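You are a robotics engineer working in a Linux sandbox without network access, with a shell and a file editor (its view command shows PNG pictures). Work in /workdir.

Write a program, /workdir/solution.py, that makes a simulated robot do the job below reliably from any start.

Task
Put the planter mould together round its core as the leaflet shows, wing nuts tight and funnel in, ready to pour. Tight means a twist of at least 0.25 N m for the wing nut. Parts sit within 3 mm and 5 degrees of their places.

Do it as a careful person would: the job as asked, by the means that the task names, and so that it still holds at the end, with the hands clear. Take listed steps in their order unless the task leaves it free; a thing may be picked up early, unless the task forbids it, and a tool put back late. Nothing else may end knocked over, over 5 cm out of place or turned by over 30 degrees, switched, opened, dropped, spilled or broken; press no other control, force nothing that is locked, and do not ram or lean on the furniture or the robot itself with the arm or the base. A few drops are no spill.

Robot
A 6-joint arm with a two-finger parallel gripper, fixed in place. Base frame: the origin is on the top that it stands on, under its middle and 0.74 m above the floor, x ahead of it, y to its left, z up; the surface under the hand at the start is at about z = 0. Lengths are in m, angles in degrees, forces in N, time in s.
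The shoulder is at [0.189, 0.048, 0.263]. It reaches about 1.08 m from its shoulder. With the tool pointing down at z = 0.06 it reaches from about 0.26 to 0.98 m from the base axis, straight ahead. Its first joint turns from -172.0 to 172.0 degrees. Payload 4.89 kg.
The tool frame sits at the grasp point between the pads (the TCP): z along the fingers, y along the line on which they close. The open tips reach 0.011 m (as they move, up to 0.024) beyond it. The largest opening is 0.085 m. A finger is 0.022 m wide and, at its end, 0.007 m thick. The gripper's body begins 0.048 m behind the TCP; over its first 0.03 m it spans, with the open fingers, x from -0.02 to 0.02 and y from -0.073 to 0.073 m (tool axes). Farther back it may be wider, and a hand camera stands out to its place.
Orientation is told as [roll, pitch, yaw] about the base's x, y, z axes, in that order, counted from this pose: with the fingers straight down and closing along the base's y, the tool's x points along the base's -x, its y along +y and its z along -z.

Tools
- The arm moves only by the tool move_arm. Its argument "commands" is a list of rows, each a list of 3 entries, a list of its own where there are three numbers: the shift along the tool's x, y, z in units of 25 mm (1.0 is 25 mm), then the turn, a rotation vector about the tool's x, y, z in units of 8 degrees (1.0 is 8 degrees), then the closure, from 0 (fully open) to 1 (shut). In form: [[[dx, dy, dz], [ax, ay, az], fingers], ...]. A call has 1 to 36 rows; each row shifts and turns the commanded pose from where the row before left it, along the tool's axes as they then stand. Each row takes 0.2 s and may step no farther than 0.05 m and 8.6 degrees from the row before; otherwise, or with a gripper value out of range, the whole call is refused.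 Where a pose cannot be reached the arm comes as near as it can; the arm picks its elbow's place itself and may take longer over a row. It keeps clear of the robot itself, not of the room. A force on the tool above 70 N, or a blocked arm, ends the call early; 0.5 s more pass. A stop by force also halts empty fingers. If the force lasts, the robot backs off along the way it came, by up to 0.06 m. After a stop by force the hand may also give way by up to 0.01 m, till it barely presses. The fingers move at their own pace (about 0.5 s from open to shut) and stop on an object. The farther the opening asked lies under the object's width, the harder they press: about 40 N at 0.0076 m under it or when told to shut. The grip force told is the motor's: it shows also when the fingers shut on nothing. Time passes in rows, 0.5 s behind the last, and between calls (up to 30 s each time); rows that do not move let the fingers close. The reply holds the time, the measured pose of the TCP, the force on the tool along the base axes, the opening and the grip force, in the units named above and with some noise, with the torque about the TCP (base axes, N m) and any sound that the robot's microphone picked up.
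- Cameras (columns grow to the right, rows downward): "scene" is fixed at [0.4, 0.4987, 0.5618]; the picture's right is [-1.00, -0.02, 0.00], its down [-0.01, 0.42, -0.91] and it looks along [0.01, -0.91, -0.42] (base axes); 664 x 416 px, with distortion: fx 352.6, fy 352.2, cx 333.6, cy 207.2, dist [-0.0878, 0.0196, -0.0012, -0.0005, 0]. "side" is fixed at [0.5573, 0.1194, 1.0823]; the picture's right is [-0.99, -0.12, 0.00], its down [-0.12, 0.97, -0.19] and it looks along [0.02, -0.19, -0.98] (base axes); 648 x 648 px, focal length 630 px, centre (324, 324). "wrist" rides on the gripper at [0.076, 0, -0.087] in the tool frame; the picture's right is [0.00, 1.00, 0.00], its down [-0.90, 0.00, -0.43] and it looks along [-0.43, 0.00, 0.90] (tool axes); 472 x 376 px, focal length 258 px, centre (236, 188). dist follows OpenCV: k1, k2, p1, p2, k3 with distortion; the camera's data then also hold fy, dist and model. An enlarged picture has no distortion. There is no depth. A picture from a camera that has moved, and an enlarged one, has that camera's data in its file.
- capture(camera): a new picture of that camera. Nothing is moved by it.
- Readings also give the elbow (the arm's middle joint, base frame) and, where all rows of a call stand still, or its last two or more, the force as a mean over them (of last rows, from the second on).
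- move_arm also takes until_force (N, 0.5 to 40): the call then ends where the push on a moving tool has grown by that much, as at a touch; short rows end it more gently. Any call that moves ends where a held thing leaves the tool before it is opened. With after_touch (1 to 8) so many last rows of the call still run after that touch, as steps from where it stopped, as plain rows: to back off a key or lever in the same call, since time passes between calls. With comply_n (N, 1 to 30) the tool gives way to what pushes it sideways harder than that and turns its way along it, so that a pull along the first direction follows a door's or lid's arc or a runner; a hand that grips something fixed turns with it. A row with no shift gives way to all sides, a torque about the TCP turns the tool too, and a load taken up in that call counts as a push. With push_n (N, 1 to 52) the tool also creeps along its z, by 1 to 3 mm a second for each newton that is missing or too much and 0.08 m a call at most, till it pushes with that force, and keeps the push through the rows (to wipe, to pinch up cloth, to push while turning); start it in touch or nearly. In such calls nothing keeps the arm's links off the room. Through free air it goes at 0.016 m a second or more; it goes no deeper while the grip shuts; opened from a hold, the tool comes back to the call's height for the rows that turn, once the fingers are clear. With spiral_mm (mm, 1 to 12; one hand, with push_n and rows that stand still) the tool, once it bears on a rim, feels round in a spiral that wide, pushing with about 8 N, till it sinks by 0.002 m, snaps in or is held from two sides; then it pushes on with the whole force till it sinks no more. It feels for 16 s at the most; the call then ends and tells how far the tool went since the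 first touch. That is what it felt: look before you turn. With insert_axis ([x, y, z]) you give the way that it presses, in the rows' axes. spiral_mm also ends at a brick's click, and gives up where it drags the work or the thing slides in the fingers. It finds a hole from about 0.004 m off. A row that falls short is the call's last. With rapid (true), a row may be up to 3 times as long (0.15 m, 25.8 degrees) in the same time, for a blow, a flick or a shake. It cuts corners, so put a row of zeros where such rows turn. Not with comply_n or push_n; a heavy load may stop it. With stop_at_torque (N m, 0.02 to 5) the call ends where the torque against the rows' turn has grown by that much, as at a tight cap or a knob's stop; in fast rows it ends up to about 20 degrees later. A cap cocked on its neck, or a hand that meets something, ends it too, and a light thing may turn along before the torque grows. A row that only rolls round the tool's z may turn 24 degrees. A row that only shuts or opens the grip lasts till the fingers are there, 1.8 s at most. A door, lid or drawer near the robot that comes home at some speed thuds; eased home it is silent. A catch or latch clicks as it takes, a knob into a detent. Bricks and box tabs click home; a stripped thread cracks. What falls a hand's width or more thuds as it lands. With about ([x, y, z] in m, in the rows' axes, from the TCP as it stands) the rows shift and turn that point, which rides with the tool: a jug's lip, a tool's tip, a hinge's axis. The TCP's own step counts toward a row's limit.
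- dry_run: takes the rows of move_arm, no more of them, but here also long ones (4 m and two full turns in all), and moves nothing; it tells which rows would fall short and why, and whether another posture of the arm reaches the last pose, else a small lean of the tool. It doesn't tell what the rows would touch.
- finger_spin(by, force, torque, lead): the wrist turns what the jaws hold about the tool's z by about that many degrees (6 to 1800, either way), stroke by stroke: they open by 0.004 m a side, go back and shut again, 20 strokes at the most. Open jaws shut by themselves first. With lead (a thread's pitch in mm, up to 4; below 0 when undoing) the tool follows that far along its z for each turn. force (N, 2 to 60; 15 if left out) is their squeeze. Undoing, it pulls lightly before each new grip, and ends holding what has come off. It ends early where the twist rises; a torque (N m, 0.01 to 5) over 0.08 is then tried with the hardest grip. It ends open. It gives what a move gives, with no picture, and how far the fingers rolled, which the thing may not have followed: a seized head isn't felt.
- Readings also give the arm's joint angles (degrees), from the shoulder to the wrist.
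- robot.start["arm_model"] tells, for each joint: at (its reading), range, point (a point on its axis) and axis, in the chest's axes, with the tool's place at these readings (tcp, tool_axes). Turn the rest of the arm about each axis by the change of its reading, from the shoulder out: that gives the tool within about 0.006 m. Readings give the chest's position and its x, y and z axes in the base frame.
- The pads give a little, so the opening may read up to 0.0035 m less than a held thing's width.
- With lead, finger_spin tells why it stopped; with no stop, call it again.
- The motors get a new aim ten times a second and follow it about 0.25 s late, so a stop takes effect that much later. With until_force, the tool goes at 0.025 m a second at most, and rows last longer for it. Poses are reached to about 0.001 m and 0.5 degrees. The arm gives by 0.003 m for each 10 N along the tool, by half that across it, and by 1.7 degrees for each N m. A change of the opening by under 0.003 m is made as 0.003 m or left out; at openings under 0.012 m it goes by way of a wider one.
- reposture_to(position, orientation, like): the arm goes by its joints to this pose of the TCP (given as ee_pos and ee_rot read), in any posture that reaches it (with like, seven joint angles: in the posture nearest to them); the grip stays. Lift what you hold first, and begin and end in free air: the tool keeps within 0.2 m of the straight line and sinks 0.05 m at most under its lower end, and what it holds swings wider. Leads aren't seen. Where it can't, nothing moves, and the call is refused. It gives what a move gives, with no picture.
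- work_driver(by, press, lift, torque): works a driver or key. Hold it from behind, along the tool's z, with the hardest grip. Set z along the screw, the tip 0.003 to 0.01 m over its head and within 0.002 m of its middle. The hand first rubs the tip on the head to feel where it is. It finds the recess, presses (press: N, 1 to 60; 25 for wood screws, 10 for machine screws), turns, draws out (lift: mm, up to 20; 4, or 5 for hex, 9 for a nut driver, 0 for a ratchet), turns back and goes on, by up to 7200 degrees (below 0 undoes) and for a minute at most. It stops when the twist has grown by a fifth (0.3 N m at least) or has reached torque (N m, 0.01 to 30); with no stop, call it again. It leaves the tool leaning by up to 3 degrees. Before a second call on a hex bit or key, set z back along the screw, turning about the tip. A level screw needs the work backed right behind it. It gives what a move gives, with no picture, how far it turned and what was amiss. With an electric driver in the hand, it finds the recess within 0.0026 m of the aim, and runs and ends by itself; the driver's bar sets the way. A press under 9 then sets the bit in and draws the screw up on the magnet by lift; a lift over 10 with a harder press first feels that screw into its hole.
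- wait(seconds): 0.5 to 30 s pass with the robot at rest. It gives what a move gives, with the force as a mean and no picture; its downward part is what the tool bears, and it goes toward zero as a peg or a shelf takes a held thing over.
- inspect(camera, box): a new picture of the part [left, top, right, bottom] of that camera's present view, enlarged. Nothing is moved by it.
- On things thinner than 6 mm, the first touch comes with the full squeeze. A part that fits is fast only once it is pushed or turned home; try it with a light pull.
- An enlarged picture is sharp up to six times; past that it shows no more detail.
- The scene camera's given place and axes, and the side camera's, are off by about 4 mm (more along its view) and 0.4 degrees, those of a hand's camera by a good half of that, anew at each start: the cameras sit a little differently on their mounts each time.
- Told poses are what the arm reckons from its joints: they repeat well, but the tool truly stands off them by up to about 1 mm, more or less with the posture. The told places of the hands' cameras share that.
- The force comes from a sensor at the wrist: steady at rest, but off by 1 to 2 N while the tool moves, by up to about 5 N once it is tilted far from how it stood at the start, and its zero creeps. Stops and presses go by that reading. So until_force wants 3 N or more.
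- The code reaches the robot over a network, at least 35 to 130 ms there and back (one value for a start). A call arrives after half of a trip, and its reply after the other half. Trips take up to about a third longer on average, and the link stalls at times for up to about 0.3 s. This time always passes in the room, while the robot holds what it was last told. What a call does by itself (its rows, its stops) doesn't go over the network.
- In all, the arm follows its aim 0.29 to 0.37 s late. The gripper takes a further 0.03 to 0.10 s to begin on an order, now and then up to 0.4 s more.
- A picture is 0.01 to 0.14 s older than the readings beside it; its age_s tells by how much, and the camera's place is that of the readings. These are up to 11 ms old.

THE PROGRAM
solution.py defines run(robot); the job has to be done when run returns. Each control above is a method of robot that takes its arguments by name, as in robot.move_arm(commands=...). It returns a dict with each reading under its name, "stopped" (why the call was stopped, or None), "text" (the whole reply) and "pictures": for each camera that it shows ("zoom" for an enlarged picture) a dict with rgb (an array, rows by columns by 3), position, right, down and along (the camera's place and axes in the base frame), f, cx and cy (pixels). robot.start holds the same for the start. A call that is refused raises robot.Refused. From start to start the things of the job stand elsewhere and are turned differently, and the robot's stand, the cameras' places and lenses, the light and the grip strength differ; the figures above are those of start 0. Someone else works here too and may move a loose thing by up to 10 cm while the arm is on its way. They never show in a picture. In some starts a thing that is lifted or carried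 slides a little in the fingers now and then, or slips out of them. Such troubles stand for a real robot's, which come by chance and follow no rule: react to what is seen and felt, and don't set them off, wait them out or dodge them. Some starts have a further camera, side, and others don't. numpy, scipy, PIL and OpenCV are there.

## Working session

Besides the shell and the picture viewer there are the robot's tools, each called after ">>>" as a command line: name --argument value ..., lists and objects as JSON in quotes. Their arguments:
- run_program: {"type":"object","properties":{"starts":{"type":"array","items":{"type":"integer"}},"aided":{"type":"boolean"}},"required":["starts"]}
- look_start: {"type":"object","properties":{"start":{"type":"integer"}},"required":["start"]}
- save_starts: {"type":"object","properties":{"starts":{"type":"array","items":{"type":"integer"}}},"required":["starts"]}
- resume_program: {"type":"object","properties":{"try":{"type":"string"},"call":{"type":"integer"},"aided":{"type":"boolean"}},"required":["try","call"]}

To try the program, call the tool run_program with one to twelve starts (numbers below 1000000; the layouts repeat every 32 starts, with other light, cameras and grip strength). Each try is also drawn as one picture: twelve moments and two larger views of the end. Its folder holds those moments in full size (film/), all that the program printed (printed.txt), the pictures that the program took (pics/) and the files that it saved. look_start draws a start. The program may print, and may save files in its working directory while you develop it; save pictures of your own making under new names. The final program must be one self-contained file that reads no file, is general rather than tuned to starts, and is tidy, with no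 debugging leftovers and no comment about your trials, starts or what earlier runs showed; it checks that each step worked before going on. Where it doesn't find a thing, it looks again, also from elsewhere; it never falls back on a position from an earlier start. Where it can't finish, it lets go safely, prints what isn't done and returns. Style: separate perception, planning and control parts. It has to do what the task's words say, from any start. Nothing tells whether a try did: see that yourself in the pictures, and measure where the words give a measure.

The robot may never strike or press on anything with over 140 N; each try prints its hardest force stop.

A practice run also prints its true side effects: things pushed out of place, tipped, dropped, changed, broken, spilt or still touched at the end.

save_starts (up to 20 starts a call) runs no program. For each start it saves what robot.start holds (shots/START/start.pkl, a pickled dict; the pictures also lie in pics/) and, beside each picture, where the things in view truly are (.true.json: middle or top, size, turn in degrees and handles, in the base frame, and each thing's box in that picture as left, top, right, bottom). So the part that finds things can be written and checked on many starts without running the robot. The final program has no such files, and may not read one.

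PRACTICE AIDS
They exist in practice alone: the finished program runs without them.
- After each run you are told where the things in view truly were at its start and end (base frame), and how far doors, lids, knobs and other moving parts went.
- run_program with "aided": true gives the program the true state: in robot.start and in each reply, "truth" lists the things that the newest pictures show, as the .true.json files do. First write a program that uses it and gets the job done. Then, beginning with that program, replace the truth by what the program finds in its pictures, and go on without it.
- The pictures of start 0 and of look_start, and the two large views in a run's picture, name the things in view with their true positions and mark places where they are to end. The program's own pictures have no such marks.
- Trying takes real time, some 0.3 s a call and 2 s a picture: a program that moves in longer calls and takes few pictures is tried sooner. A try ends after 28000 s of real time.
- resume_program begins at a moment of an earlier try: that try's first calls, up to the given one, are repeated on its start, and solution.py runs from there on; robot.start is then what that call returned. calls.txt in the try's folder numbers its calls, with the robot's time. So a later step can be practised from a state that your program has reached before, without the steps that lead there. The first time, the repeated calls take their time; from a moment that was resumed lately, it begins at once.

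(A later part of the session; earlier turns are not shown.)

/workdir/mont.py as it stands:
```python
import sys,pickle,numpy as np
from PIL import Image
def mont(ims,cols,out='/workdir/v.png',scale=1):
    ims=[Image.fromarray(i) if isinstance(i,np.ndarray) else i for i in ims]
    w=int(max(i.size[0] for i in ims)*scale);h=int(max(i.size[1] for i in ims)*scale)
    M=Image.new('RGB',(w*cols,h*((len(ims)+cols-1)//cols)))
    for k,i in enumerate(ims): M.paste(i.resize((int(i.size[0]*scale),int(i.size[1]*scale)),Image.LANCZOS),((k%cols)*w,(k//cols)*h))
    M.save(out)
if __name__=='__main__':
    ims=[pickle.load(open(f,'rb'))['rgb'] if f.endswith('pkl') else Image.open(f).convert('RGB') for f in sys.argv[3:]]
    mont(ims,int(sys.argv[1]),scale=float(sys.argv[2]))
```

```bash
cd /workdir && cat t_plan.py; cat plan_all.sh
```

```text
exec(open('dev/load.py').read())
from collections import Counter
def true_floor(parts,clouds,wall,K):
    fl=Floor(); pts=np.array([p.centre[:2] for p in parts],np.float32); hull=cv2.convexHull(pts)[:,0]
    fl.outline=hull; ins=widened(fl.inside(0),0.1/fl.CELL); fl.outline=cv2.convexHull(fl.cells[ins,:2].astype(np.float32))[:,0]; fl.bare=ins; return fl
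for s in (map(int,sys.argv[1:]) if sys.argv[1:] else range(32)):
    K=Kinematics(start(s)); parts,clouds,wall=true_world(things(s)); fl=true_floor(parts,clouds,wall,K)
    plate=[p for p in parts if p.kind is PLATE][0]; out=[]; t0=time.time(); placed=[]
    for seat in leaflet_steps():
            c=[p for p in parts if p.kind is seat.kind and p not in placed]
            if not c: out.append('none'); continue
            txt=''; part=c[0]
            for n in range(4):
                sp=Space(K,clouds+[p.points for p in parts if p is not part],wall); spots=free_spots(fl,sp,part,[])
                t1=time.time(); pl=Planner(sp,part,seat.goals(plate),spots); r=pl.first_transfer()
                if time.time()-t1>6: txt+='slow%.0f '%(time.time()-t1)
                if r is None:
                    txt+='FAIL(%s q%d sh%d spots%d) %s %s'%((part.centre[:2]*1e3).round(),pl.effort,len(pl.shunned),len(spots),dict(Counter(why(sp,g,pl.start) for g in pl.start.grasps)),dict(Counter(why(sp,g,o) for g in grasps_of(Part(part.kind,part.kind.rests[0])) for o in pl.goals))); part.pose=seat.goals(plate)[0].pose; break
                g,goal=r; a=part.pose@g.tool; b=goal.pose@g.tool
                ta,tb=angle_between(a[:3,2],-UP),angle_between(b[:3,2],-UP)
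                if goal.grasps is not None or ta>(31 if seat.kind is NUT else 21) or g.pinch.cost>30 or b[2,0]<-.3: txt+='%.0f>%.0f%s%s%s '%(ta,tb,'*'*(g.pinch.cost>30),'v'*int(b[2,0]<-.3),'s'*(goal.grasps is not None))
                part.pose=goal.pose
                if goal.grasps is None: break
            placed.append(part)
            if txt: out.append(seat.kind.name[:4]+':'+txt)
    print(s,'%.0fs'%(time.time()-t0),'|'.join(out),flush=True)
(timeout 280 python3 t_plan.py $(seq 0 2 31) > o1.txt & timeout 280 python3 t_plan.py $(seq 1 2 31) > o2.txt; wait); sort -n o1.txt o2.txt | awk 'NF>2' | tr -d "'"; cat o1.txt o2.txt | wc -l
```

```bash
cd /workdir && for s in 1102; do grep -n "TOSSED" runs/036_start$s/log.txt | head; awk '/TOSSED/{f=1} f' runs/036_start$s/log.txt | cut -c1-200 | head -70; done
```

```text
279: 305   480   53 TOSSED edge
320: 355   591   76 TOSSED free
916:1062  1971  388 TOSSED free
 305   480   53 TOSSED edge
 305   480   53 VARIANT 0.6
 305   480   53 == ADVANCE
 306   481   53    mv 1  z130.3 off [ 0.1  0.4  0.3  0.1 -0.  -0.1] F [1.2 1.2 0.5] Tz -0.14 w39.9 q6 153 
 307   484   53  see [ 463. -121.    8.] 0.33 True tilt 0
 309   484   54   rec - 0.11 wing@377,112,8 y164 r2 like 0.56
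 309   484   54  observed o111 eye [ 545. -122.  330.]  foreign 294 | wing@852,-101,8 y-173 r1, funn@426,270,23 y0 r0
 309   484   54  stray_at wing nut [374. 138.  14.] 
 310   489   54  see [374. 138.  14.] 0.222588049937965 True tilt 0
 312   493   54  see [374. 138.  14.] 0.222588049937965 True tilt 0
 314   498   55  see [373. 147.  12.] 0.222588049937965 True tilt 0
 316   502   55  see [383. 143.  12.] 0.222588049937965 True tilt 0
 317   502   62   STRAY o112 4 0.16 wing@378,155,31 y-45 r1 tilt 96 middle [374. 146.  12.]
 317   502   62  stray_at wing nut [ 465. -147.   43.] 
 319   519   62  see [ 465. -147.   43.] 0.222588049937965 True tilt 0
 321   521   62  see [ 465. -147.   43.] 0.222588049937965 True tilt 20
 323   525   63  see [ 465. -144.   34.] 0.222588049937965 True tilt 28
 326   532   63  see [ 465. -144.   35.] 0.222588049937965 True tilt 20
 327   532   72   STRAY o116 4 0.74 wing@463,-147,34 y15 r0 tilt 22 middle [ 463. -146.   34.]
 328   544   72  see [ 463. -147.   34.] 0.28 True tilt 0
 329   544   73  plan width 42 slant 12 tilt 12>12 final effort 27
 331   551   74    mv 1  z104.7 off [ 0.5  0.1 -0.4 -0.2 -0.1 -0. ] F [ 1.3  0.8 -0.9] Tz -0.03 w56.1 q6 -138 
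 332   551   74   fit o120 pick wing 0.77/0.75  [-0.1  0.5 -0.7  0.4  0.   0.4]
 333   554   74    mv 9 {'until_force': 8} z69.3 off [ 0.3 -0.2 -0.8 -0.2 -0.1  0.1] F [ 0.8  0.3 -1. ] Tz 0.01 w56.1 q6 -139 
 334   556   74    mv 5 {'until_force': 8} z50.5 off [ 1.2 -0.1 -0.9 -0.4 -0.2  0.1] F [ 1.2  0.5 -0.5] Tz -0.01 w56.1 q6 -139 
 335   558   74    mv 1  z50.4 off [ 1.1 -0.1 -1.  -0.4 -0.2  0.1] F [ 1.7  0.7 -0.1] Tz -0.02 w42.9 q6 -139 
 336   560   74    mv 4 {'until_force': 15} z75.1 off [ 0.6  0.1 -1.3 -0.4 -0.2  0.1] F [ 1.3  1.2 -1.3] Tz -0.03 w42.9 q6 -139 
 339   564   74   fit o121 held wing 0.75/0.76  [ 1.   0.2  0.1  1.1 -0.4  0.2]
 340   564   75   fit o122 locate_mould plat 0.83/0.83  [ 2.1 -0.   0.5  0.   0.  -0.2]
 341   566   75    mv 1  z169.1 off [-0.1 -0.4 -0.9 -0.2 -0.3 -0.2] F [-0.3  0.2 -2.1] Tz 0.00 w42.9 q6 -154 
 342   567   75    mv 1  z170.0 off [ 0.4 -0.4 -0.6 -0.  -0.1 -0.1] F [-0.2  0.2 -1.5] Tz 0.01 w42.9 q6 -154 
 343   568   75    mv 1  z169.9 off [ 0.8 -0.4 -0.3  0.1  0.   0.1] F [ 0.2  0.3 -1.2] Tz 0.01 w42.9 q6 -154 
 344   570   75    mv 6 {'until_force': 8} z156.9 off [-0.5  0.2 -1.8 -0.   0.2 -0. ] F [-3.5  0.5 -1.1] Tz 0.00 w42.9 q6 -154 
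 344   570   75   lowered 8 [-1.4  0.4  0.  -0.2  0.1 -0.2]
 345   571   75    mv 1  z157.9 off [ 0.7  0.1 -0.8 -0.1 -0.2  0. ] F [ 0.   0.2 -1.1] Tz 0.00 w56.4 q6 -154 
 348   579   75   fit o123 locate_mould plat 0.84/0.82  [-0.5 -0.3  0.1  0.   0.  -0. ]
 349   579   76   nut o124 [(0.77), (0.39), (0.39)] [ 0.3  0.5 -0.4  0.3 -0.9  0. ]
 351   584   76    mv 8 {'until_force': 8} z158.6 off [ 0.8 -0.2 -1.1  0.1 -0.4 -0.2] F [ 0.1  0.6 -0.6] Tz 0.02 w53.7 q6 -58 
 352   586   76    mv 1  z158.9 off [ 0.6 -0.1 -0.8  0.1 -0.4 -0.2] F [0.  1.  0.4] Tz 0.02 w17.1 q6 -58 
 354   589   76    mv 1  z198.3 off [ 0.4  0.2 -1.4 -0.  -0.  -0.2] F [ 1.1 -0.1 -1.4] Tz 0.01 w39.6 q6 -58 
 355   591   76    mv 3  z238.1 off [ 1.1  0.2 -1.6 -0.1 -0.  -0.2] F [ 0.3  0.6 -0.8] Tz 0.00 w39.6 q6 -58 
 355   591   76 TOSSED free
 355   591   76 VARIANT 0.6
 355   591   76 == ADVANCE
 356   593   76  see [ 416. -198.    8.] 0.33 True tilt 20
 358   593   78   rec - 0.11 wing@355,130,8 y102 r3 like 0.71
 358   593   78  observed o125 eye [ 284. -275.  303.]  foreign 294 | wing@852,-101,8 y-173 r1, funn@426,270,23 y0 r0
 358   593   78  stray_at wing nut [377. 133.  11.] 
 359   600   78  see [377. 133.  11.] 0.222588049937965 True tilt 0
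 361   604   79  see [377. 133.  11.] 0.222588049937965 True tilt 0
 363   608   79  see [371. 149.  16.] 0.222588049937965 True tilt 0
 365   611   79  see [373. 150.  15.] 0.222588049937965 True tilt 20
 366   611   86   STRAY o126 4 0.14 wing@356,145,23 y-134 r0 tilt 87 middle [372. 148.  16.]
 367   622   87  see [ 416. -198.    8.] 0.33 True tilt 20
 369   622   88   rec - 0.16 wing@390,-333,8 y80 r3 like 0.65
 369   622   88  observed o130 eye [410. -48. 304.]  foreign 294 | wing@852,-101,8 y-173 r1, funn@426,270,23 y0 r0
 369   622   88  stray_at wing nut [ 401. -329.   14.] 
 370   627   88  see [ 401. -329.   14.] 0.222588049937965 True tilt 0
 372   632   89  see [ 401. -329.   14.] 0.222588049937965 True tilt 0
 374   636   89  see [ 401. -329.   14.] 0.222588049937965 True tilt 0
 376   638   89  see [ 401. -329.   14.] 0.222588049937965 True tilt 20
 377   638   89  stray_at wing nut [ 446. -328.   14.] 
 378   640   89  see [ 446. -328.   14.] 0.222588049937965 True tilt 0
 380   645   90  see [ 446. -328.   14.] 0.222588049937965 True tilt 0
 382   650   90  see [ 446. -328.   14.] 0.222588049937965 True tilt 0
 384   654   90  see [ 446. -328.   14.] 0.222588049937965 True tilt 0
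 386   657   90  see [ 416. -198.    8.] 0.33 True tilt 20
 388   657   91   rec - 0.24 wing@436,-67,8 y-95 r3 like 0.61
 389   657   91   rec - 0.00 none at [370.  30.] 
 389   657   91  observed o131 eye [ 422. -349.  305.]  foreign 294 | wing@852,-101,8 y-173 r1, funn@426,270,23 y0 r0
```

```bash
cd /workdir && python3 mont.py 3 0.9 runs/036_start1102/o125_wide.jpg runs/036_start1102/o130_wide.jpg runs/036_start1102/o131_wide.jpg runs/036_start1102/o126_stray.jpg; sed -n 890,916p runs/036_start1102/log.txt | cut -c1-200
```

```text
1029  1910  383  observed o319 eye [247.  51. 299.]  foreign 350 | wing@852,-101,8 y-173 r1, funn@427,272,23 y0 r0
1030  1916  383  see [ 852. -101.    8.] 0.28 True tilt 0
1032  1916  384   rec o320 0.83 wing@856,-102,8 y-173 r1 like 0.94
1032  1916  384  observed o321 eye [789. -76. 281.]  foreign 350 | funn@427,272,23 y0 r0, wing@856,-102,8 y-173 r1
1032  1916  385  plan width 42 slant 100 tilt 4>100 final effort 239
1035  1923  386   fit o322 pick wing 0.77/0.80  [-0.2 -0.2 -1.1  0.2 -1.7  0.2]
1036  1926  386    mv 7 {'until_force': 8} z44.0 off [ 0.2  0.3 -0.8 -0.1 -0.1 -0.4] F [ 1.6  0.3 -1.9] Tz 0.05 w55.5 q6 77 
1037  1927  386    mv 5 {'until_force': 8} z25.5 off [ 0.4 -0.8 -0.1 -0.2 -0.2 -0.3] F [ 1.1  0.7 -1.2] Tz 0.03 w55.5 q6 76 
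1038  1929  386    mv 7 {'until_force': 4} z20.8 off [ 0.6 -0.6 -0.2 -0.2 -0.1 -0.3] F [2.5 0.  0.1] Tz 0.08 w55.5 q6 76 STOP stopped in row 6: the force on the tool changed by as much a
1039  1930  386    mv 1  z23.8 off [ 0.3 -0.8 -0.2 -0.2 -0.2 -0.3] F [ 1.5  1.1 -1.5] Tz 0.05 w55.5 q6 76 
1040  1932  386    mv 1  z23.9 off [ 0.3 -1.  -0.1  0.3 -0.2 -0.3] F [ 1.6  1.1 -1.6] Tz 0.06 w43.2 q6 76 
1041  1933  386    mv 1  z24.0 off [ 0.3 -1.   0.   0.3 -0.2 -0.3] F [ 1.6  1.2 -1.6] Tz 0.06 w43.2 q6 76 
1045  1943  386   fit o323 held wing 0.74/0.74  [ 0.2 -0.3 -0.3 -0.  -0.3 -0. ]
1046  1943  386   fit o324 locate_mould plat 0.62/0.60  [-1.   0.3  0.   0.   0.   0.1]
1047  1945  386    mv 1  z152.1 off [ 0.3 -0.6 -0.5  0.2 -0.1 -0.2] F [-0.8 -0.1 -2.2] Tz -0.20 w43.2 q6 6 
1048  1946  386    mv 1  z151.2 off [ 0.4 -0.  -0.9  0.3 -0.2 -0.4] F [-0.9 -0.3 -2.2] Tz -0.21 w43.2 q6 6 
1049  1947  386    mv 1  z151.8 off [ 0.6 -0.5 -0.7 -0.   0.  -0.1] F [-0.9  0.4 -3.3] Tz -0.18 w43.2 q6 7 
1050  1949  386    mv 6 {'until_force': 8} z140.8 off [ 0.6 -0.3 -0.2 -0.2  0.3  0.2] F [-1.4  0.6  0.8] Tz -0.20 w43.2 q6 7 
1050  1949  386   lowered 8 [-0.2  0.1  2.  -0.2  0.3  0.3]
1051  1950  386    mv 1  z139.8 off [ 0.6 -0.7 -1.2  0.3  0.3  0.2] F [-0.7  0.4 -2.3] Tz -0.14 w56.1 q6 6 
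1055  1960  387   fit o325 locate_mould plat 0.82/0.86  [ 1.3 -0.5 -0.5  0.   0.   0.3]
1056  1960  387   nut o326 [(0.83), (0.39), (0.38)] [ 0.8  0.2 -0.1 -0.  -0.5 -0. ]
1058  1965  387    mv 8 {'until_force': 8} z158.1 off [ 0.7  0.1 -0.5  0.1  0.2  0. ] F [ 1.3  1.  -1.5] Tz 0.04 w52.8 q6 -47 
1059  1966  387    mv 1  z158.2 off [ 0.7  0.1 -0.4  0.1  0.2  0.1] F [ 1.4  1.4 -0.7] Tz 0.03 w17.7 q6 -47 
1061  1970  388    mv 1  z198.1 off [ 0.5  0.2 -0.5  0.1  0.2  0.1] F [ 1.5  0.8 -2.2] Tz 0.01 w39.9 q6 -47 
1062  1971  388    mv 3  z238.4 off [ 0.3  0.2 -0.2 -0.   0.2  0.1] F [ 0.8  0.7 -1.2] Tz 0.01 w39.9 q6 -47 
1062  1971  388 TOSSED free
```

View /workdir/v.png

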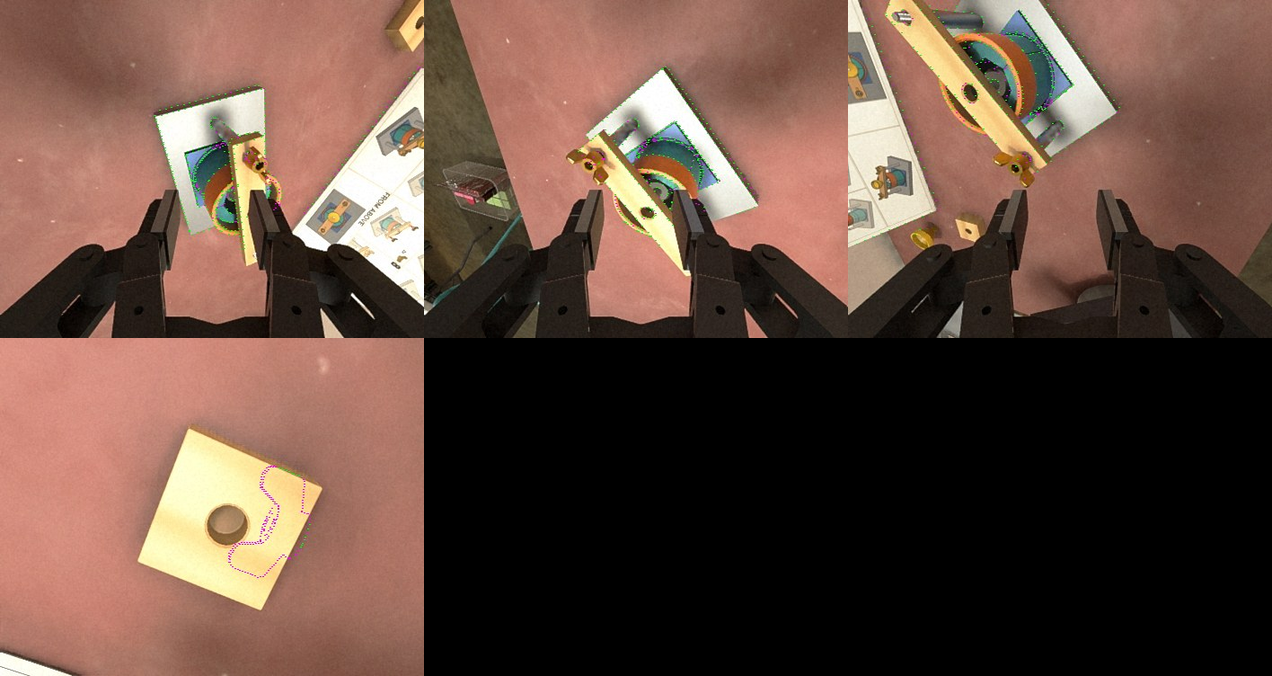

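```bash
cd /workdir && for s in 1089 1095 1098 1102 1104 1106 1118 1119 1121; do echo "== $s"; grep -E "TOSSED|STRAY o[0-9]+ . 0\.[5-9]|Trying again|SHOVE| nut o" runs/036_start$s/log.txt | cut -c1-120 | awk '{ $1="";$3=""; print}' | head -32; grep -o "rss [0-9]*" runs/036_start$s/log.txt | tail -1; tail -1 runs/036_start$s/log.txt | cut -c1-100; done
```

```text
== 1089
 190  ## Trying again: the side piece lies otherwise than planned for.
 441  nut o110 [(0.76), (0.38), (0.34)] [-0.6 -0.2 0. 0.6 0.6 0. ]
 452  TOSSED free
 992  nut o197 [(0.81), (0.43), (0.39)] [-0. -0.3 0. -0. -0.3 -0. ]
 1004  TOSSED free
 1116  STRAY o214 4 0.80 wing@516,-166,141 y91 r0 tilt 0 middle [ 529. -156. 146.]
 1448  STRAY o264 4 0.77 wing@438,-305,141 y0 r0 tilt 1 middle [ 421. -304. 148.]
 1480  ## Trying again: the wing nut is caught on something.
 1810  STRAY o314 4 0.80 wing@516,-165,141 y88 r0 tilt 0 middle [ 527. -153. 147.]
 1849  nut o322 [(0.65), (0.27), (0.25)] [-0.4 -0.1 0.4 0.2 0.8 0. ]
 1866  TOSSED edge
rss 762
1076  1866  396 end rss 762
== 1095
 251  ## Trying again: stopped on the way: stopped in row 7: the held thing left the tool; the commanded pose
 498  nut o112 [(0.79), (0.47), (0.4)] [-0.4 -0.7 0.8 -0.4 -1.1 -0. ]
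 514  TOSSED edge
 531  STRAY o114 4 0.76 wing@308,-455,31 y36 r0 tilt 0 middle [ 313. -451. 34.]
 575  nut o122 [(0.79), (0.43), (0.42)] [-1.1 -0.4 0.6 -0.3 -0.4 0. ]
 598  TOSSED edge
 631  ## Trying again: the fingers did not close on the wing nut as planned.
 657  ## Trying again: the fingers did not close on the wing nut as planned.
 680  ## Trying again: the fingers did not close on the wing nut as planned.
 698  STRAY o136 4 0.83 wing@263,-375,6 y17 r0 tilt 121 middle [ 264. -375. 12.]
 698  SHOVE wing@263,-375,6 y17 r0 [76. 20. 0.]
 761  ## Trying again: the fingers did not close on the wing nut as planned.
 812  ## Trying again: the wing nut slipped out of the fingers.
 823  nut o151 [(0.78), (0.47), (0.4)] [-0.5 -0.5 0.6 0.5 0. -0. ]
 836  TOSSED free
 1498  nut o238 [(0.76), (0.41), (0.35)] [-1.1 -0.3 1. 0.6 -0.1 0. ]
 1510  TOSSED free
rss 646
 844  1510  275 end rss 646
== 1098
 438  nut o101 [(0.82), (0.42), (0.38)] [ 0.1 -0.8 -0.1 -0.4 0. -0. ]
 450  TOSSED free
 1663  nut o268 [(0.78), (0.39), (0.36)] [-0.2 -0.8 0.2 -0.6 0.1 -0. ]
 1675  TOSSED free
rss 677
 950  1675  323 end rss 677
== 1102
 208  ## Trying again: the side piece lies otherwise than planned for.
 454  nut o110 [(0.78), (0.41), (0.39)] [ 0.6 0.7 0.4 0.3 -0.3 0. ]
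 480  TOSSED edge
 532  STRAY o116 4 0.74 wing@463,-147,34 y15 r0 tilt 22 middle [ 463. -146. 34.]
 579  nut o124 [(0.77), (0.39), (0.39)] [ 0.3 0.5 -0.4 0.3 -0.9 0. ]
 591  TOSSED free
 1960  nut o326 [(0.83), (0.39), (0.38)] [ 0.8 0.2 -0.1 -0. -0.5 -0. ]
 1971  TOSSED free
rss 666
1062  1971  388 end rss 666
== 1104
 243  ## Trying again: the side piece slipped out of the fingers.
 442  nut o110 [(0.79), (0.43), (0.38)] [-0.4 -0.8 0.7 0.1 -0.3 0. ]
 452  TOSSED free
 852  STRAY o154 4 0.82 wing@309,672,139 y-103 r0 tilt 0 middle [297. 675. 149.]
 887  nut o162 [(0.85), (0.43), (0.38)] [-0.1 -0.6 0.2 0.1 -0. 0. ]
 900  TOSSED free
 972  STRAY o168 4 0.81 wing@275,513,139 y-80 r0 tilt 0 middle [264. 524. 148.]
 992  ## Trying again: the wing nut is caught on something.
 1462  STRAY o245 4 0.81 wing@273,512,140 y-67 r0 tilt 0 middle [270. 502. 148.]
 1486  ## Trying again: the wing nut is caught on something.
 2330  ## Trying again: the wing nut is not on its stud.
 2379  STRAY o375 4 0.82 wing@354,644,28 y90 r2 tilt 97 middle [354. 645. 33.]
 2468  STRAY o389 4 0.81 wing@313,501,140 y129 r0 tilt 0 middle [297. 500. 141.]
 2492  ## Trying again: the wing nut is caught on something.
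 3066  STRAY o468 4 0.83 wing@312,501,139 y-21 r0 tilt 0 middle [309. 502. 146.]
 3118  nut o480 [(0.81), (0.46), (0.4)] [-0.2 -0.4 0.5 -0.1 0.3 -0. ]
 3136  TOSSED edge
rss 973
1754  3136  690 end rss 973
== 1106
 423  nut o106 [(0.78), (0.43), (0.38)] [ 0. -0.2 0.6 0.3 -1.2 -0. ]
 434  TOSSED free
rss 375
 540   885  143  see [  79. -474.   16.] 0.222588049937965 True tilt 20
== 1118
 324  ## Trying again: stopped on the way: stopped in row 6: the held thing left the tool; the commanded pose
 433  ## Trying again: stopped on the way: stopped in row 4: the held thing left the tool; the commanded pose
 530  ## Trying again: stopped on the way: stopped in row 13: the held thing left the tool; the commanded pose
 576  nut o124 [(0.78), (0.38), (0.37)] [ 1. -0.4 -0.6 0.4 -0.8 -0. ]
 588  TOSSED free
 644  STRAY o128 4 0.73 wing@259,-520,140 y-119 r0 tilt 1 middle [ 274. -523. 147.]
 682  nut o136 [(0.74), (0.37), (0.34)] [ 0.9 -0.9 -0.3 -0.2 -0. -0. ]
 704  TOSSED edge
 1175  STRAY o206 4 0.52 wing@97,-366,14 y-46 r0 tilt 67 middle [ 94. -379. 21.]
rss 410
 784  1314  274  see [ 616. -960.    0.] 0.3 True tilt 40
== 1119
 418  nut o106 [(0.74), (0.39), (0.38)] [ 0.5 -1. 0.1 0.2 -0.6 -0. ]
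 430  TOSSED free
 953  STRAY o178 4 0.77 wing@558,-7,140 y123 r0 tilt 1 middle [565. 2. 149.]
 984  ## Trying again: the wing nut is caught on something.
rss 341
 670  1127  204  see [ 881. -320.   12.] 0.222588049937965 True tilt 0
== 1121
 309  ## Trying again: stopped on the way: stopped in row 2: the held thing left the tool; the commanded pose
 471  ## Trying again: the fingers did not close on the wing nut as planned.
 493  ## Trying again: the wing nut slipped out of the fingers.
 538  nut o129 [(0.77), (0.38), (0.38)] [-0.3 -0.2 -0.2 0.5 0. -0. ]
 554  TOSSED edge
 608  nut o138 [(0.78), (0.43), (0.38)] [ 0.5 0.2 -0.8 0.3 -0.6 -0. ]
 620  TOSSED free
 654  STRAY o140 4 0.78 wing@513,-163,140 y-70 r0 tilt 0 middle [ 511. -147. 145.]
 689  nut o148 [(0.79), (0.44), (0.38)] [ 0.1 -0. -0.3 0.1 -0.3 -0. ]
 702  TOSSED free
 1268  ## Trying again: the wing nut slipped out of the fingers.
 1278  nut o221 [(0.77), (0.4), (0.37)] [-0.2 -0.3 -0.3 0.4 -0.5 0. ]
 1290  TOSSED free
 1307  STRAY o223 4 0.82 wing@449,-329,32 y103 r0 tilt 0 middle [ 449. -329. 32.]
 1876  SHOVE wing@449,-329,32 y103 r0 [-20. -76. 0.]
 1909  STRAY o311 4 0.79 wing@445,-339,33 y69 r0 tilt 0 middle [ 445. -340. 32.]
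 2420  nut o395 [(0.78), (0.41), (0.39)] [-0.2 -0.7 0.2 -0. -0.1 -0. ]
 2432  TOSSED free
rss 1163
1404  2432  459 end rss 1163
```

```bash
cd /workdir && sed -n '/TOSSED edge/,$p' runs/036_start1118/log.txt | cut -c1-170 | grep -v " see " | head -40; echo; sed -n '/^ *[0-9]* *598 .*TOSSED edge/,/TOSSED free/p' runs/036_start1095/log.txt | cut -c1-170 | grep -E "plan|rec o|fit o.*pick|mv 1 |Trying|STRAY|SHOVE" | head -60
```

```text
 446   704  102 TOSSED edge
 446   704  102 VARIANT -0.4
 446   704  102 == ADVANCE
 450   709  104   rec - 0.11 wing@341,-189,8 y116 r1 like 0.51
 451   709  105   rec - 0.14 wing@-29,-548,8 y-143 r2 like 0.61
 452   709  106   rec - 0.13 wing@-16,-605,12 y-4 r0 like 0.74
 453   709  106   rec - 0.00 none at [ 110. -366.] 
 453   709  106  observed o137 eye [ 260. -509.  327.]  foreign 716 | funn@105,-356,25 y0 r0, wing@511,-709,8 y41 r3
 453   709  106  stray_at wing nut [ 358. -166.   13.] 
 461   729  113   STRAY o138 4 0.15 wing@351,-149,21 y-0 r1 tilt 89 middle [ 353. -154.   14.]
 461   729  113  stray_at wing nut [ -27. -561.   15.] 
 470   751  114  stray_at wing nut [  -9. -606.   15.] 
 481   764  116   rec - 0.13 wing@340,-185,8 y144 r3 like 0.60
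 483   764  116   rec - 0.00 none at [  87. -367.] 
 484   764  116  observed o142 eye [ 136. -454.  325.]  foreign 702 | funn@105,-356,25 y0 r0, wing@511,-709,8 y41 r3
 484   764  117  stray_at wing nut [  90. -636.   17.] 
 495   784  118  observed o143 eye [ 205. -368.  325.]  foreign 702 | funn@105,-356,25 y0 r0, wing@511,-709,8 y41 r3
 495   784  118 sweep 0.3 False
 498   788  120   rec - 0.20 core@347,-160,17 y-176 r1 like 0.62
 498   788  120  observed o144 eye [ 306. -116.  287.]  foreign 702 | funn@105,-356,25 y0 r0, wing@511,-709,8 y41 r3
 500   798  120    mv 3  z167.0 off [-0.7 -0.1  0.5  0.1 -0.   0. ] F [-1.3  0.2  1.3] Tz 0.11 w40.0 q6 157 
 502   798  120   rec - 0.15 core@594,-926,17 y-24 r1 like 0.66
 503   798  121   rec - 0.00 none at [  603. -1043.] 
 503   798  121  observed o145 eye [ 565. -816.  275.]  foreign 764 | funn@105,-356,25 y0 r0, wing@511,-709,8 y41 r3
 506   803  122   rec - 0.17 wing@349,-192,8 y3 r3 like 0.63
 507   803  122   rec - 0.00 none at [ 105. -365.] 
 508   803  123   rec - 0.06 wing@24,-496,11 y152 r0 like 0.56
 509   803  123   rec - 0.00 none at [ 196. -312.] 
 509   803  123  observed o146 eye [ 218. -601.  384.]  foreign 764 | funn@105,-356,25 y0 r0, wing@511,-709,8 y41 r3
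 509   803  123  stray_at wing nut [ 358. -194.   13.] 
 517   818  131   STRAY o147 4 0.14 wing@365,-145,20 y-1 r0 tilt 95 middle [ 361. -155.   14.]
 517   818  131  stray_at wing nut [ 366. -146.   12.] 
 518   826  131    mv 1  z150.2 off [-0.1  0.9  0.2  0.1  0.1 -0.2] F [-1.6 -0.5  0.2] Tz -0.01 w40.0 q6 49 
 525   837  138   STRAY o151 4 0.18 wing@377,-158,19 y-105 r1 tilt 97 middle [ 371. -155.   13.]
 525   837  138  stray_at wing nut [  27. -498.   17.] 
 534   864  149   STRAY o155 4 0.02 wing@49,-494,10 y-128 r0 tilt 16 middle [  27. -498.   17.]
 537   875  149  observed o159 eye [ 141. -468.  384.]  foreign 764 | funn@105,-356,25 y0 r0, wing@511,-709,8 y41 r3
 541   880  150   rec - 0.00 none at [ 114. -369.] 
 541   880  150  observed o160 eye [ 248. -497.  384.]  foreign 764 | funn@105,-356,25 y0 r0, wing@511,-709,8 y41 r3
 541   880  150 sweep 0.42 True

 372   602   75   rec o123 0.62 wing@273,-371,8 y-163 r2 like 0.76
 376   606   78   rec o125 0.60 wing@272,-371,7 y-163 r2 like 0.68
 376   606   81  plan width 42 slant 65 tilt 32>65 final effort 196
 379   617   81   fit o127 pick wing 0.75/0.75  [ 0.3  0.4  0.2 -0.6  0.1  0.6]
 383   624   81    mv 1  z25.1 off [-0.2 -0.9  0.  -0.   0.3  0. ] F [0.4 0.7 0.9] Tz -0.04 w56.5 q6 8 
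 384   627   81    mv 1  z28.7 off [-0.2 -0.8  3.6 -0.5  0.6  0.2] F [-1.5  3.9 14.2] Tz -0.07 w37.5 q6 8 
 385   629   81    mv 1  z30.6 off [ 0.1 -0.5  5.5 -0.5  0.6  0.1] F [0.4 1.  0.3] Tz -0.06 w55.5 q6 8 
 386   631   81 ## Trying again: the fingers did not close on the wing nut as planned.
 390   635   83   rec o128 0.81 wing@269,-372,8 y-162 r2 like 0.93
 390   635   87  plan width 42 slant 65 tilt 32>65 final effort 214
 393   644   87   fit o130 pick wing 0.74/0.75  [-0.1  0.1 -0.1 -1.1  1.3 -0.2]
 397   651   87    mv 1  z24.9 off [-0.6 -0.7  0.  -0.1  0.3  0.4] F [0.1 0.9 0.6] Tz -0.03 w55.5 q6 7 
 398   653   87    mv 1  z29.0 off [ 0.2 -0.9  4.1 -0.4  0.3  0.1] F [ 4.6  1.  12.1] Tz -0.04 w35.5 q6 7 
 399   656   87    mv 1  z30.5 off [ 1.2 -0.6  5.6 -0.4  0.4  0.1] F [-0.1  0.2  1.1] Tz -0.01 w56.5 q6 8 
 400   657   87 ## Trying again: the fingers did not close on the wing nut as planned.
 404   662   88   rec o131 0.69 wing@266,-373,8 y-163 r2 like 0.83
 404   662   92  plan width 42 slant 65 tilt 32>65 final effort 136
 407   670   92   fit o133 pick wing 0.75/0.74  [-0.6  0.9  0.1 -1.4  1.7  0.8]
 411   677   92    mv 1  z27.7 off [ 0.3  1.7 11.5  0.2 -0.4 -0.2] F [0.1 0.7 1.3] Tz -0.01 w36.5 q6 6 
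 412   678   92    mv 1  z27.7 off [ 0.2  1.7 11.5  0.2 -0.4 -0.2] F [-0.4  0.5  0.7] Tz 0.03 w56.5 q6 6 
 413   680   92 ## Trying again: the fingers did not close on the wing nut as planned.
 417   685   93   rec o134 0.32 wing@264,-375,8 y-169 r1 like 0.75
 419   690   94    mv 1  z151.1 off [ 0.1 -0.9  1.1  0.1  0.4  0.4] F [-0.8  0.2  0.5] Tz 0.01 w56.5 q6 25 
 424   694   94    mv 1  z180.3 off [-0.1 -0.5  0.3 -0.3  0.3  0. ] F [0.1 1.1 0.3] Tz -0.04 w56.5 q6 10 
 428   698  101   STRAY o136 4 0.83 wing@263,-375,6 y17 r0 tilt 121 middle [ 264. -375.   12.]
 428   698  101  plan NONE 0
 428   698  103  SHOVE wing@263,-375,6 y17 r0 [76. 20.  0.]
 429   708  103    mv 1  z150.2 off [ 0.  -0.4  0.2 -0.   0.   0.3] F [-0.2  0.  -0.2] Tz -0.03 w0.0 q6 43 
 439   730  109   rec o140 0.75 wing@298,-371,8 y-165 r3 like 0.91
 445   737  112   rec o142 0.75 wing@298,-371,8 y-164 r3 like 0.89
 445   737  116  plan width 42 slant 61 tilt 36>61 final effort 321
 448   749  116   fit o144 pick wing 0.82/0.84  [ 0.1  1.1 -0.7 -2.4 -0.3 -0.6]
 452   756  116    mv 1  z24.7 off [ 0.  -0.6  0.3  0.1 -0.1  0.5] F [0.  0.5 0.9] Tz -0.01 w56.5 q6 -165 
 453   758  116    mv 1  z25.3 off [ 0.2 -0.1  0.9 -0.1  0.1  0.5] F [-0.4  0.6  0.8] Tz 0.01 w36.0 q6 -165 
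 454   760  116    mv 1  z25.2 off [ 0.2 -0.1  0.8 -0.1  0.1  0.5] F [-0.4  0.7  0.9] Tz 0.02 w56.0 q6 -165 
 455   761  116 ## Trying again: the fingers did not close on the wing nut as planned.
 460   766  120   rec o145 0.80 wing@292,-374,8 y-170 r2 like 0.89
 460   766  122  plan width 42 slant 65 tilt 32>65 final effort 247
 463   776  122   fit o147 pick wing 0.89  [-0.7  1.3 -1.   0.2 -2.7  0.7]
 467   784  122    mv 1  z25.2 off [ 0.4 -0.6  0.6 -0.  -0.   0.4] F [-0.5  1.1  0.3] Tz 0.02 w56.0 q6 -160 
 468   786  122    mv 1  z25.5 off [ 0.5 -0.5  0.9 -0.1  0.2  0.3] F [-0.9  1.2  3.3] Tz 0.06 w42.5 q6 -160 
 469   786  122    mv 1  z25.5 off [ 0.5 -0.5  0.9 -0.1  0.2  0.3] F [-1.1  1.2  3.1] Tz 0.07 w42.5 q6 -160 
 476   808  126    mv 1  z155.4 off [ 0.5 -0.3  0.3 -0.  -0.1  0.1] F [-0.6 -0.3 -1.4] Tz -0.08 w42.5 q6 170 
 477   808  126    mv 1  z154.2 off [ 1.1 -0.6 -0.  -0.   0.2 -0. ] F [-1.1  0.3 -1. ] Tz 0.01 w42.5 q6 171 
 478   809  126    mv 1  z154.3 off [ 0.8 -0.6 -0.3  0.   0.   0.4] F [-0.9  0.2 -1.5] Tz 0.00 w42.5 q6 170 
 479   812  126 ## Trying again: the wing nut slipped out of the fingers.
 480   813  126    mv 1  z144.0 off [ 0.9  0.6  0.   0.2 -0.   0.1] F [-1.3 -0.7 -1.1] Tz -0.15 w56.0 q6 170 
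 488   831  127    mv 1  z158.1 off [-0.1 -0.5 -0.  -0.   0.1 -0.1] F [-0.9  0.1  1.2] Tz 0.01 w17.3 q6 -86 
 490   835  127    mv 1  z197.7 off [-0.2 -0.5 -0.4 -0.   0.1 -0.1] F [0.  0.5 0. ] Tz 0.00 w40.0 q6 -86 
```

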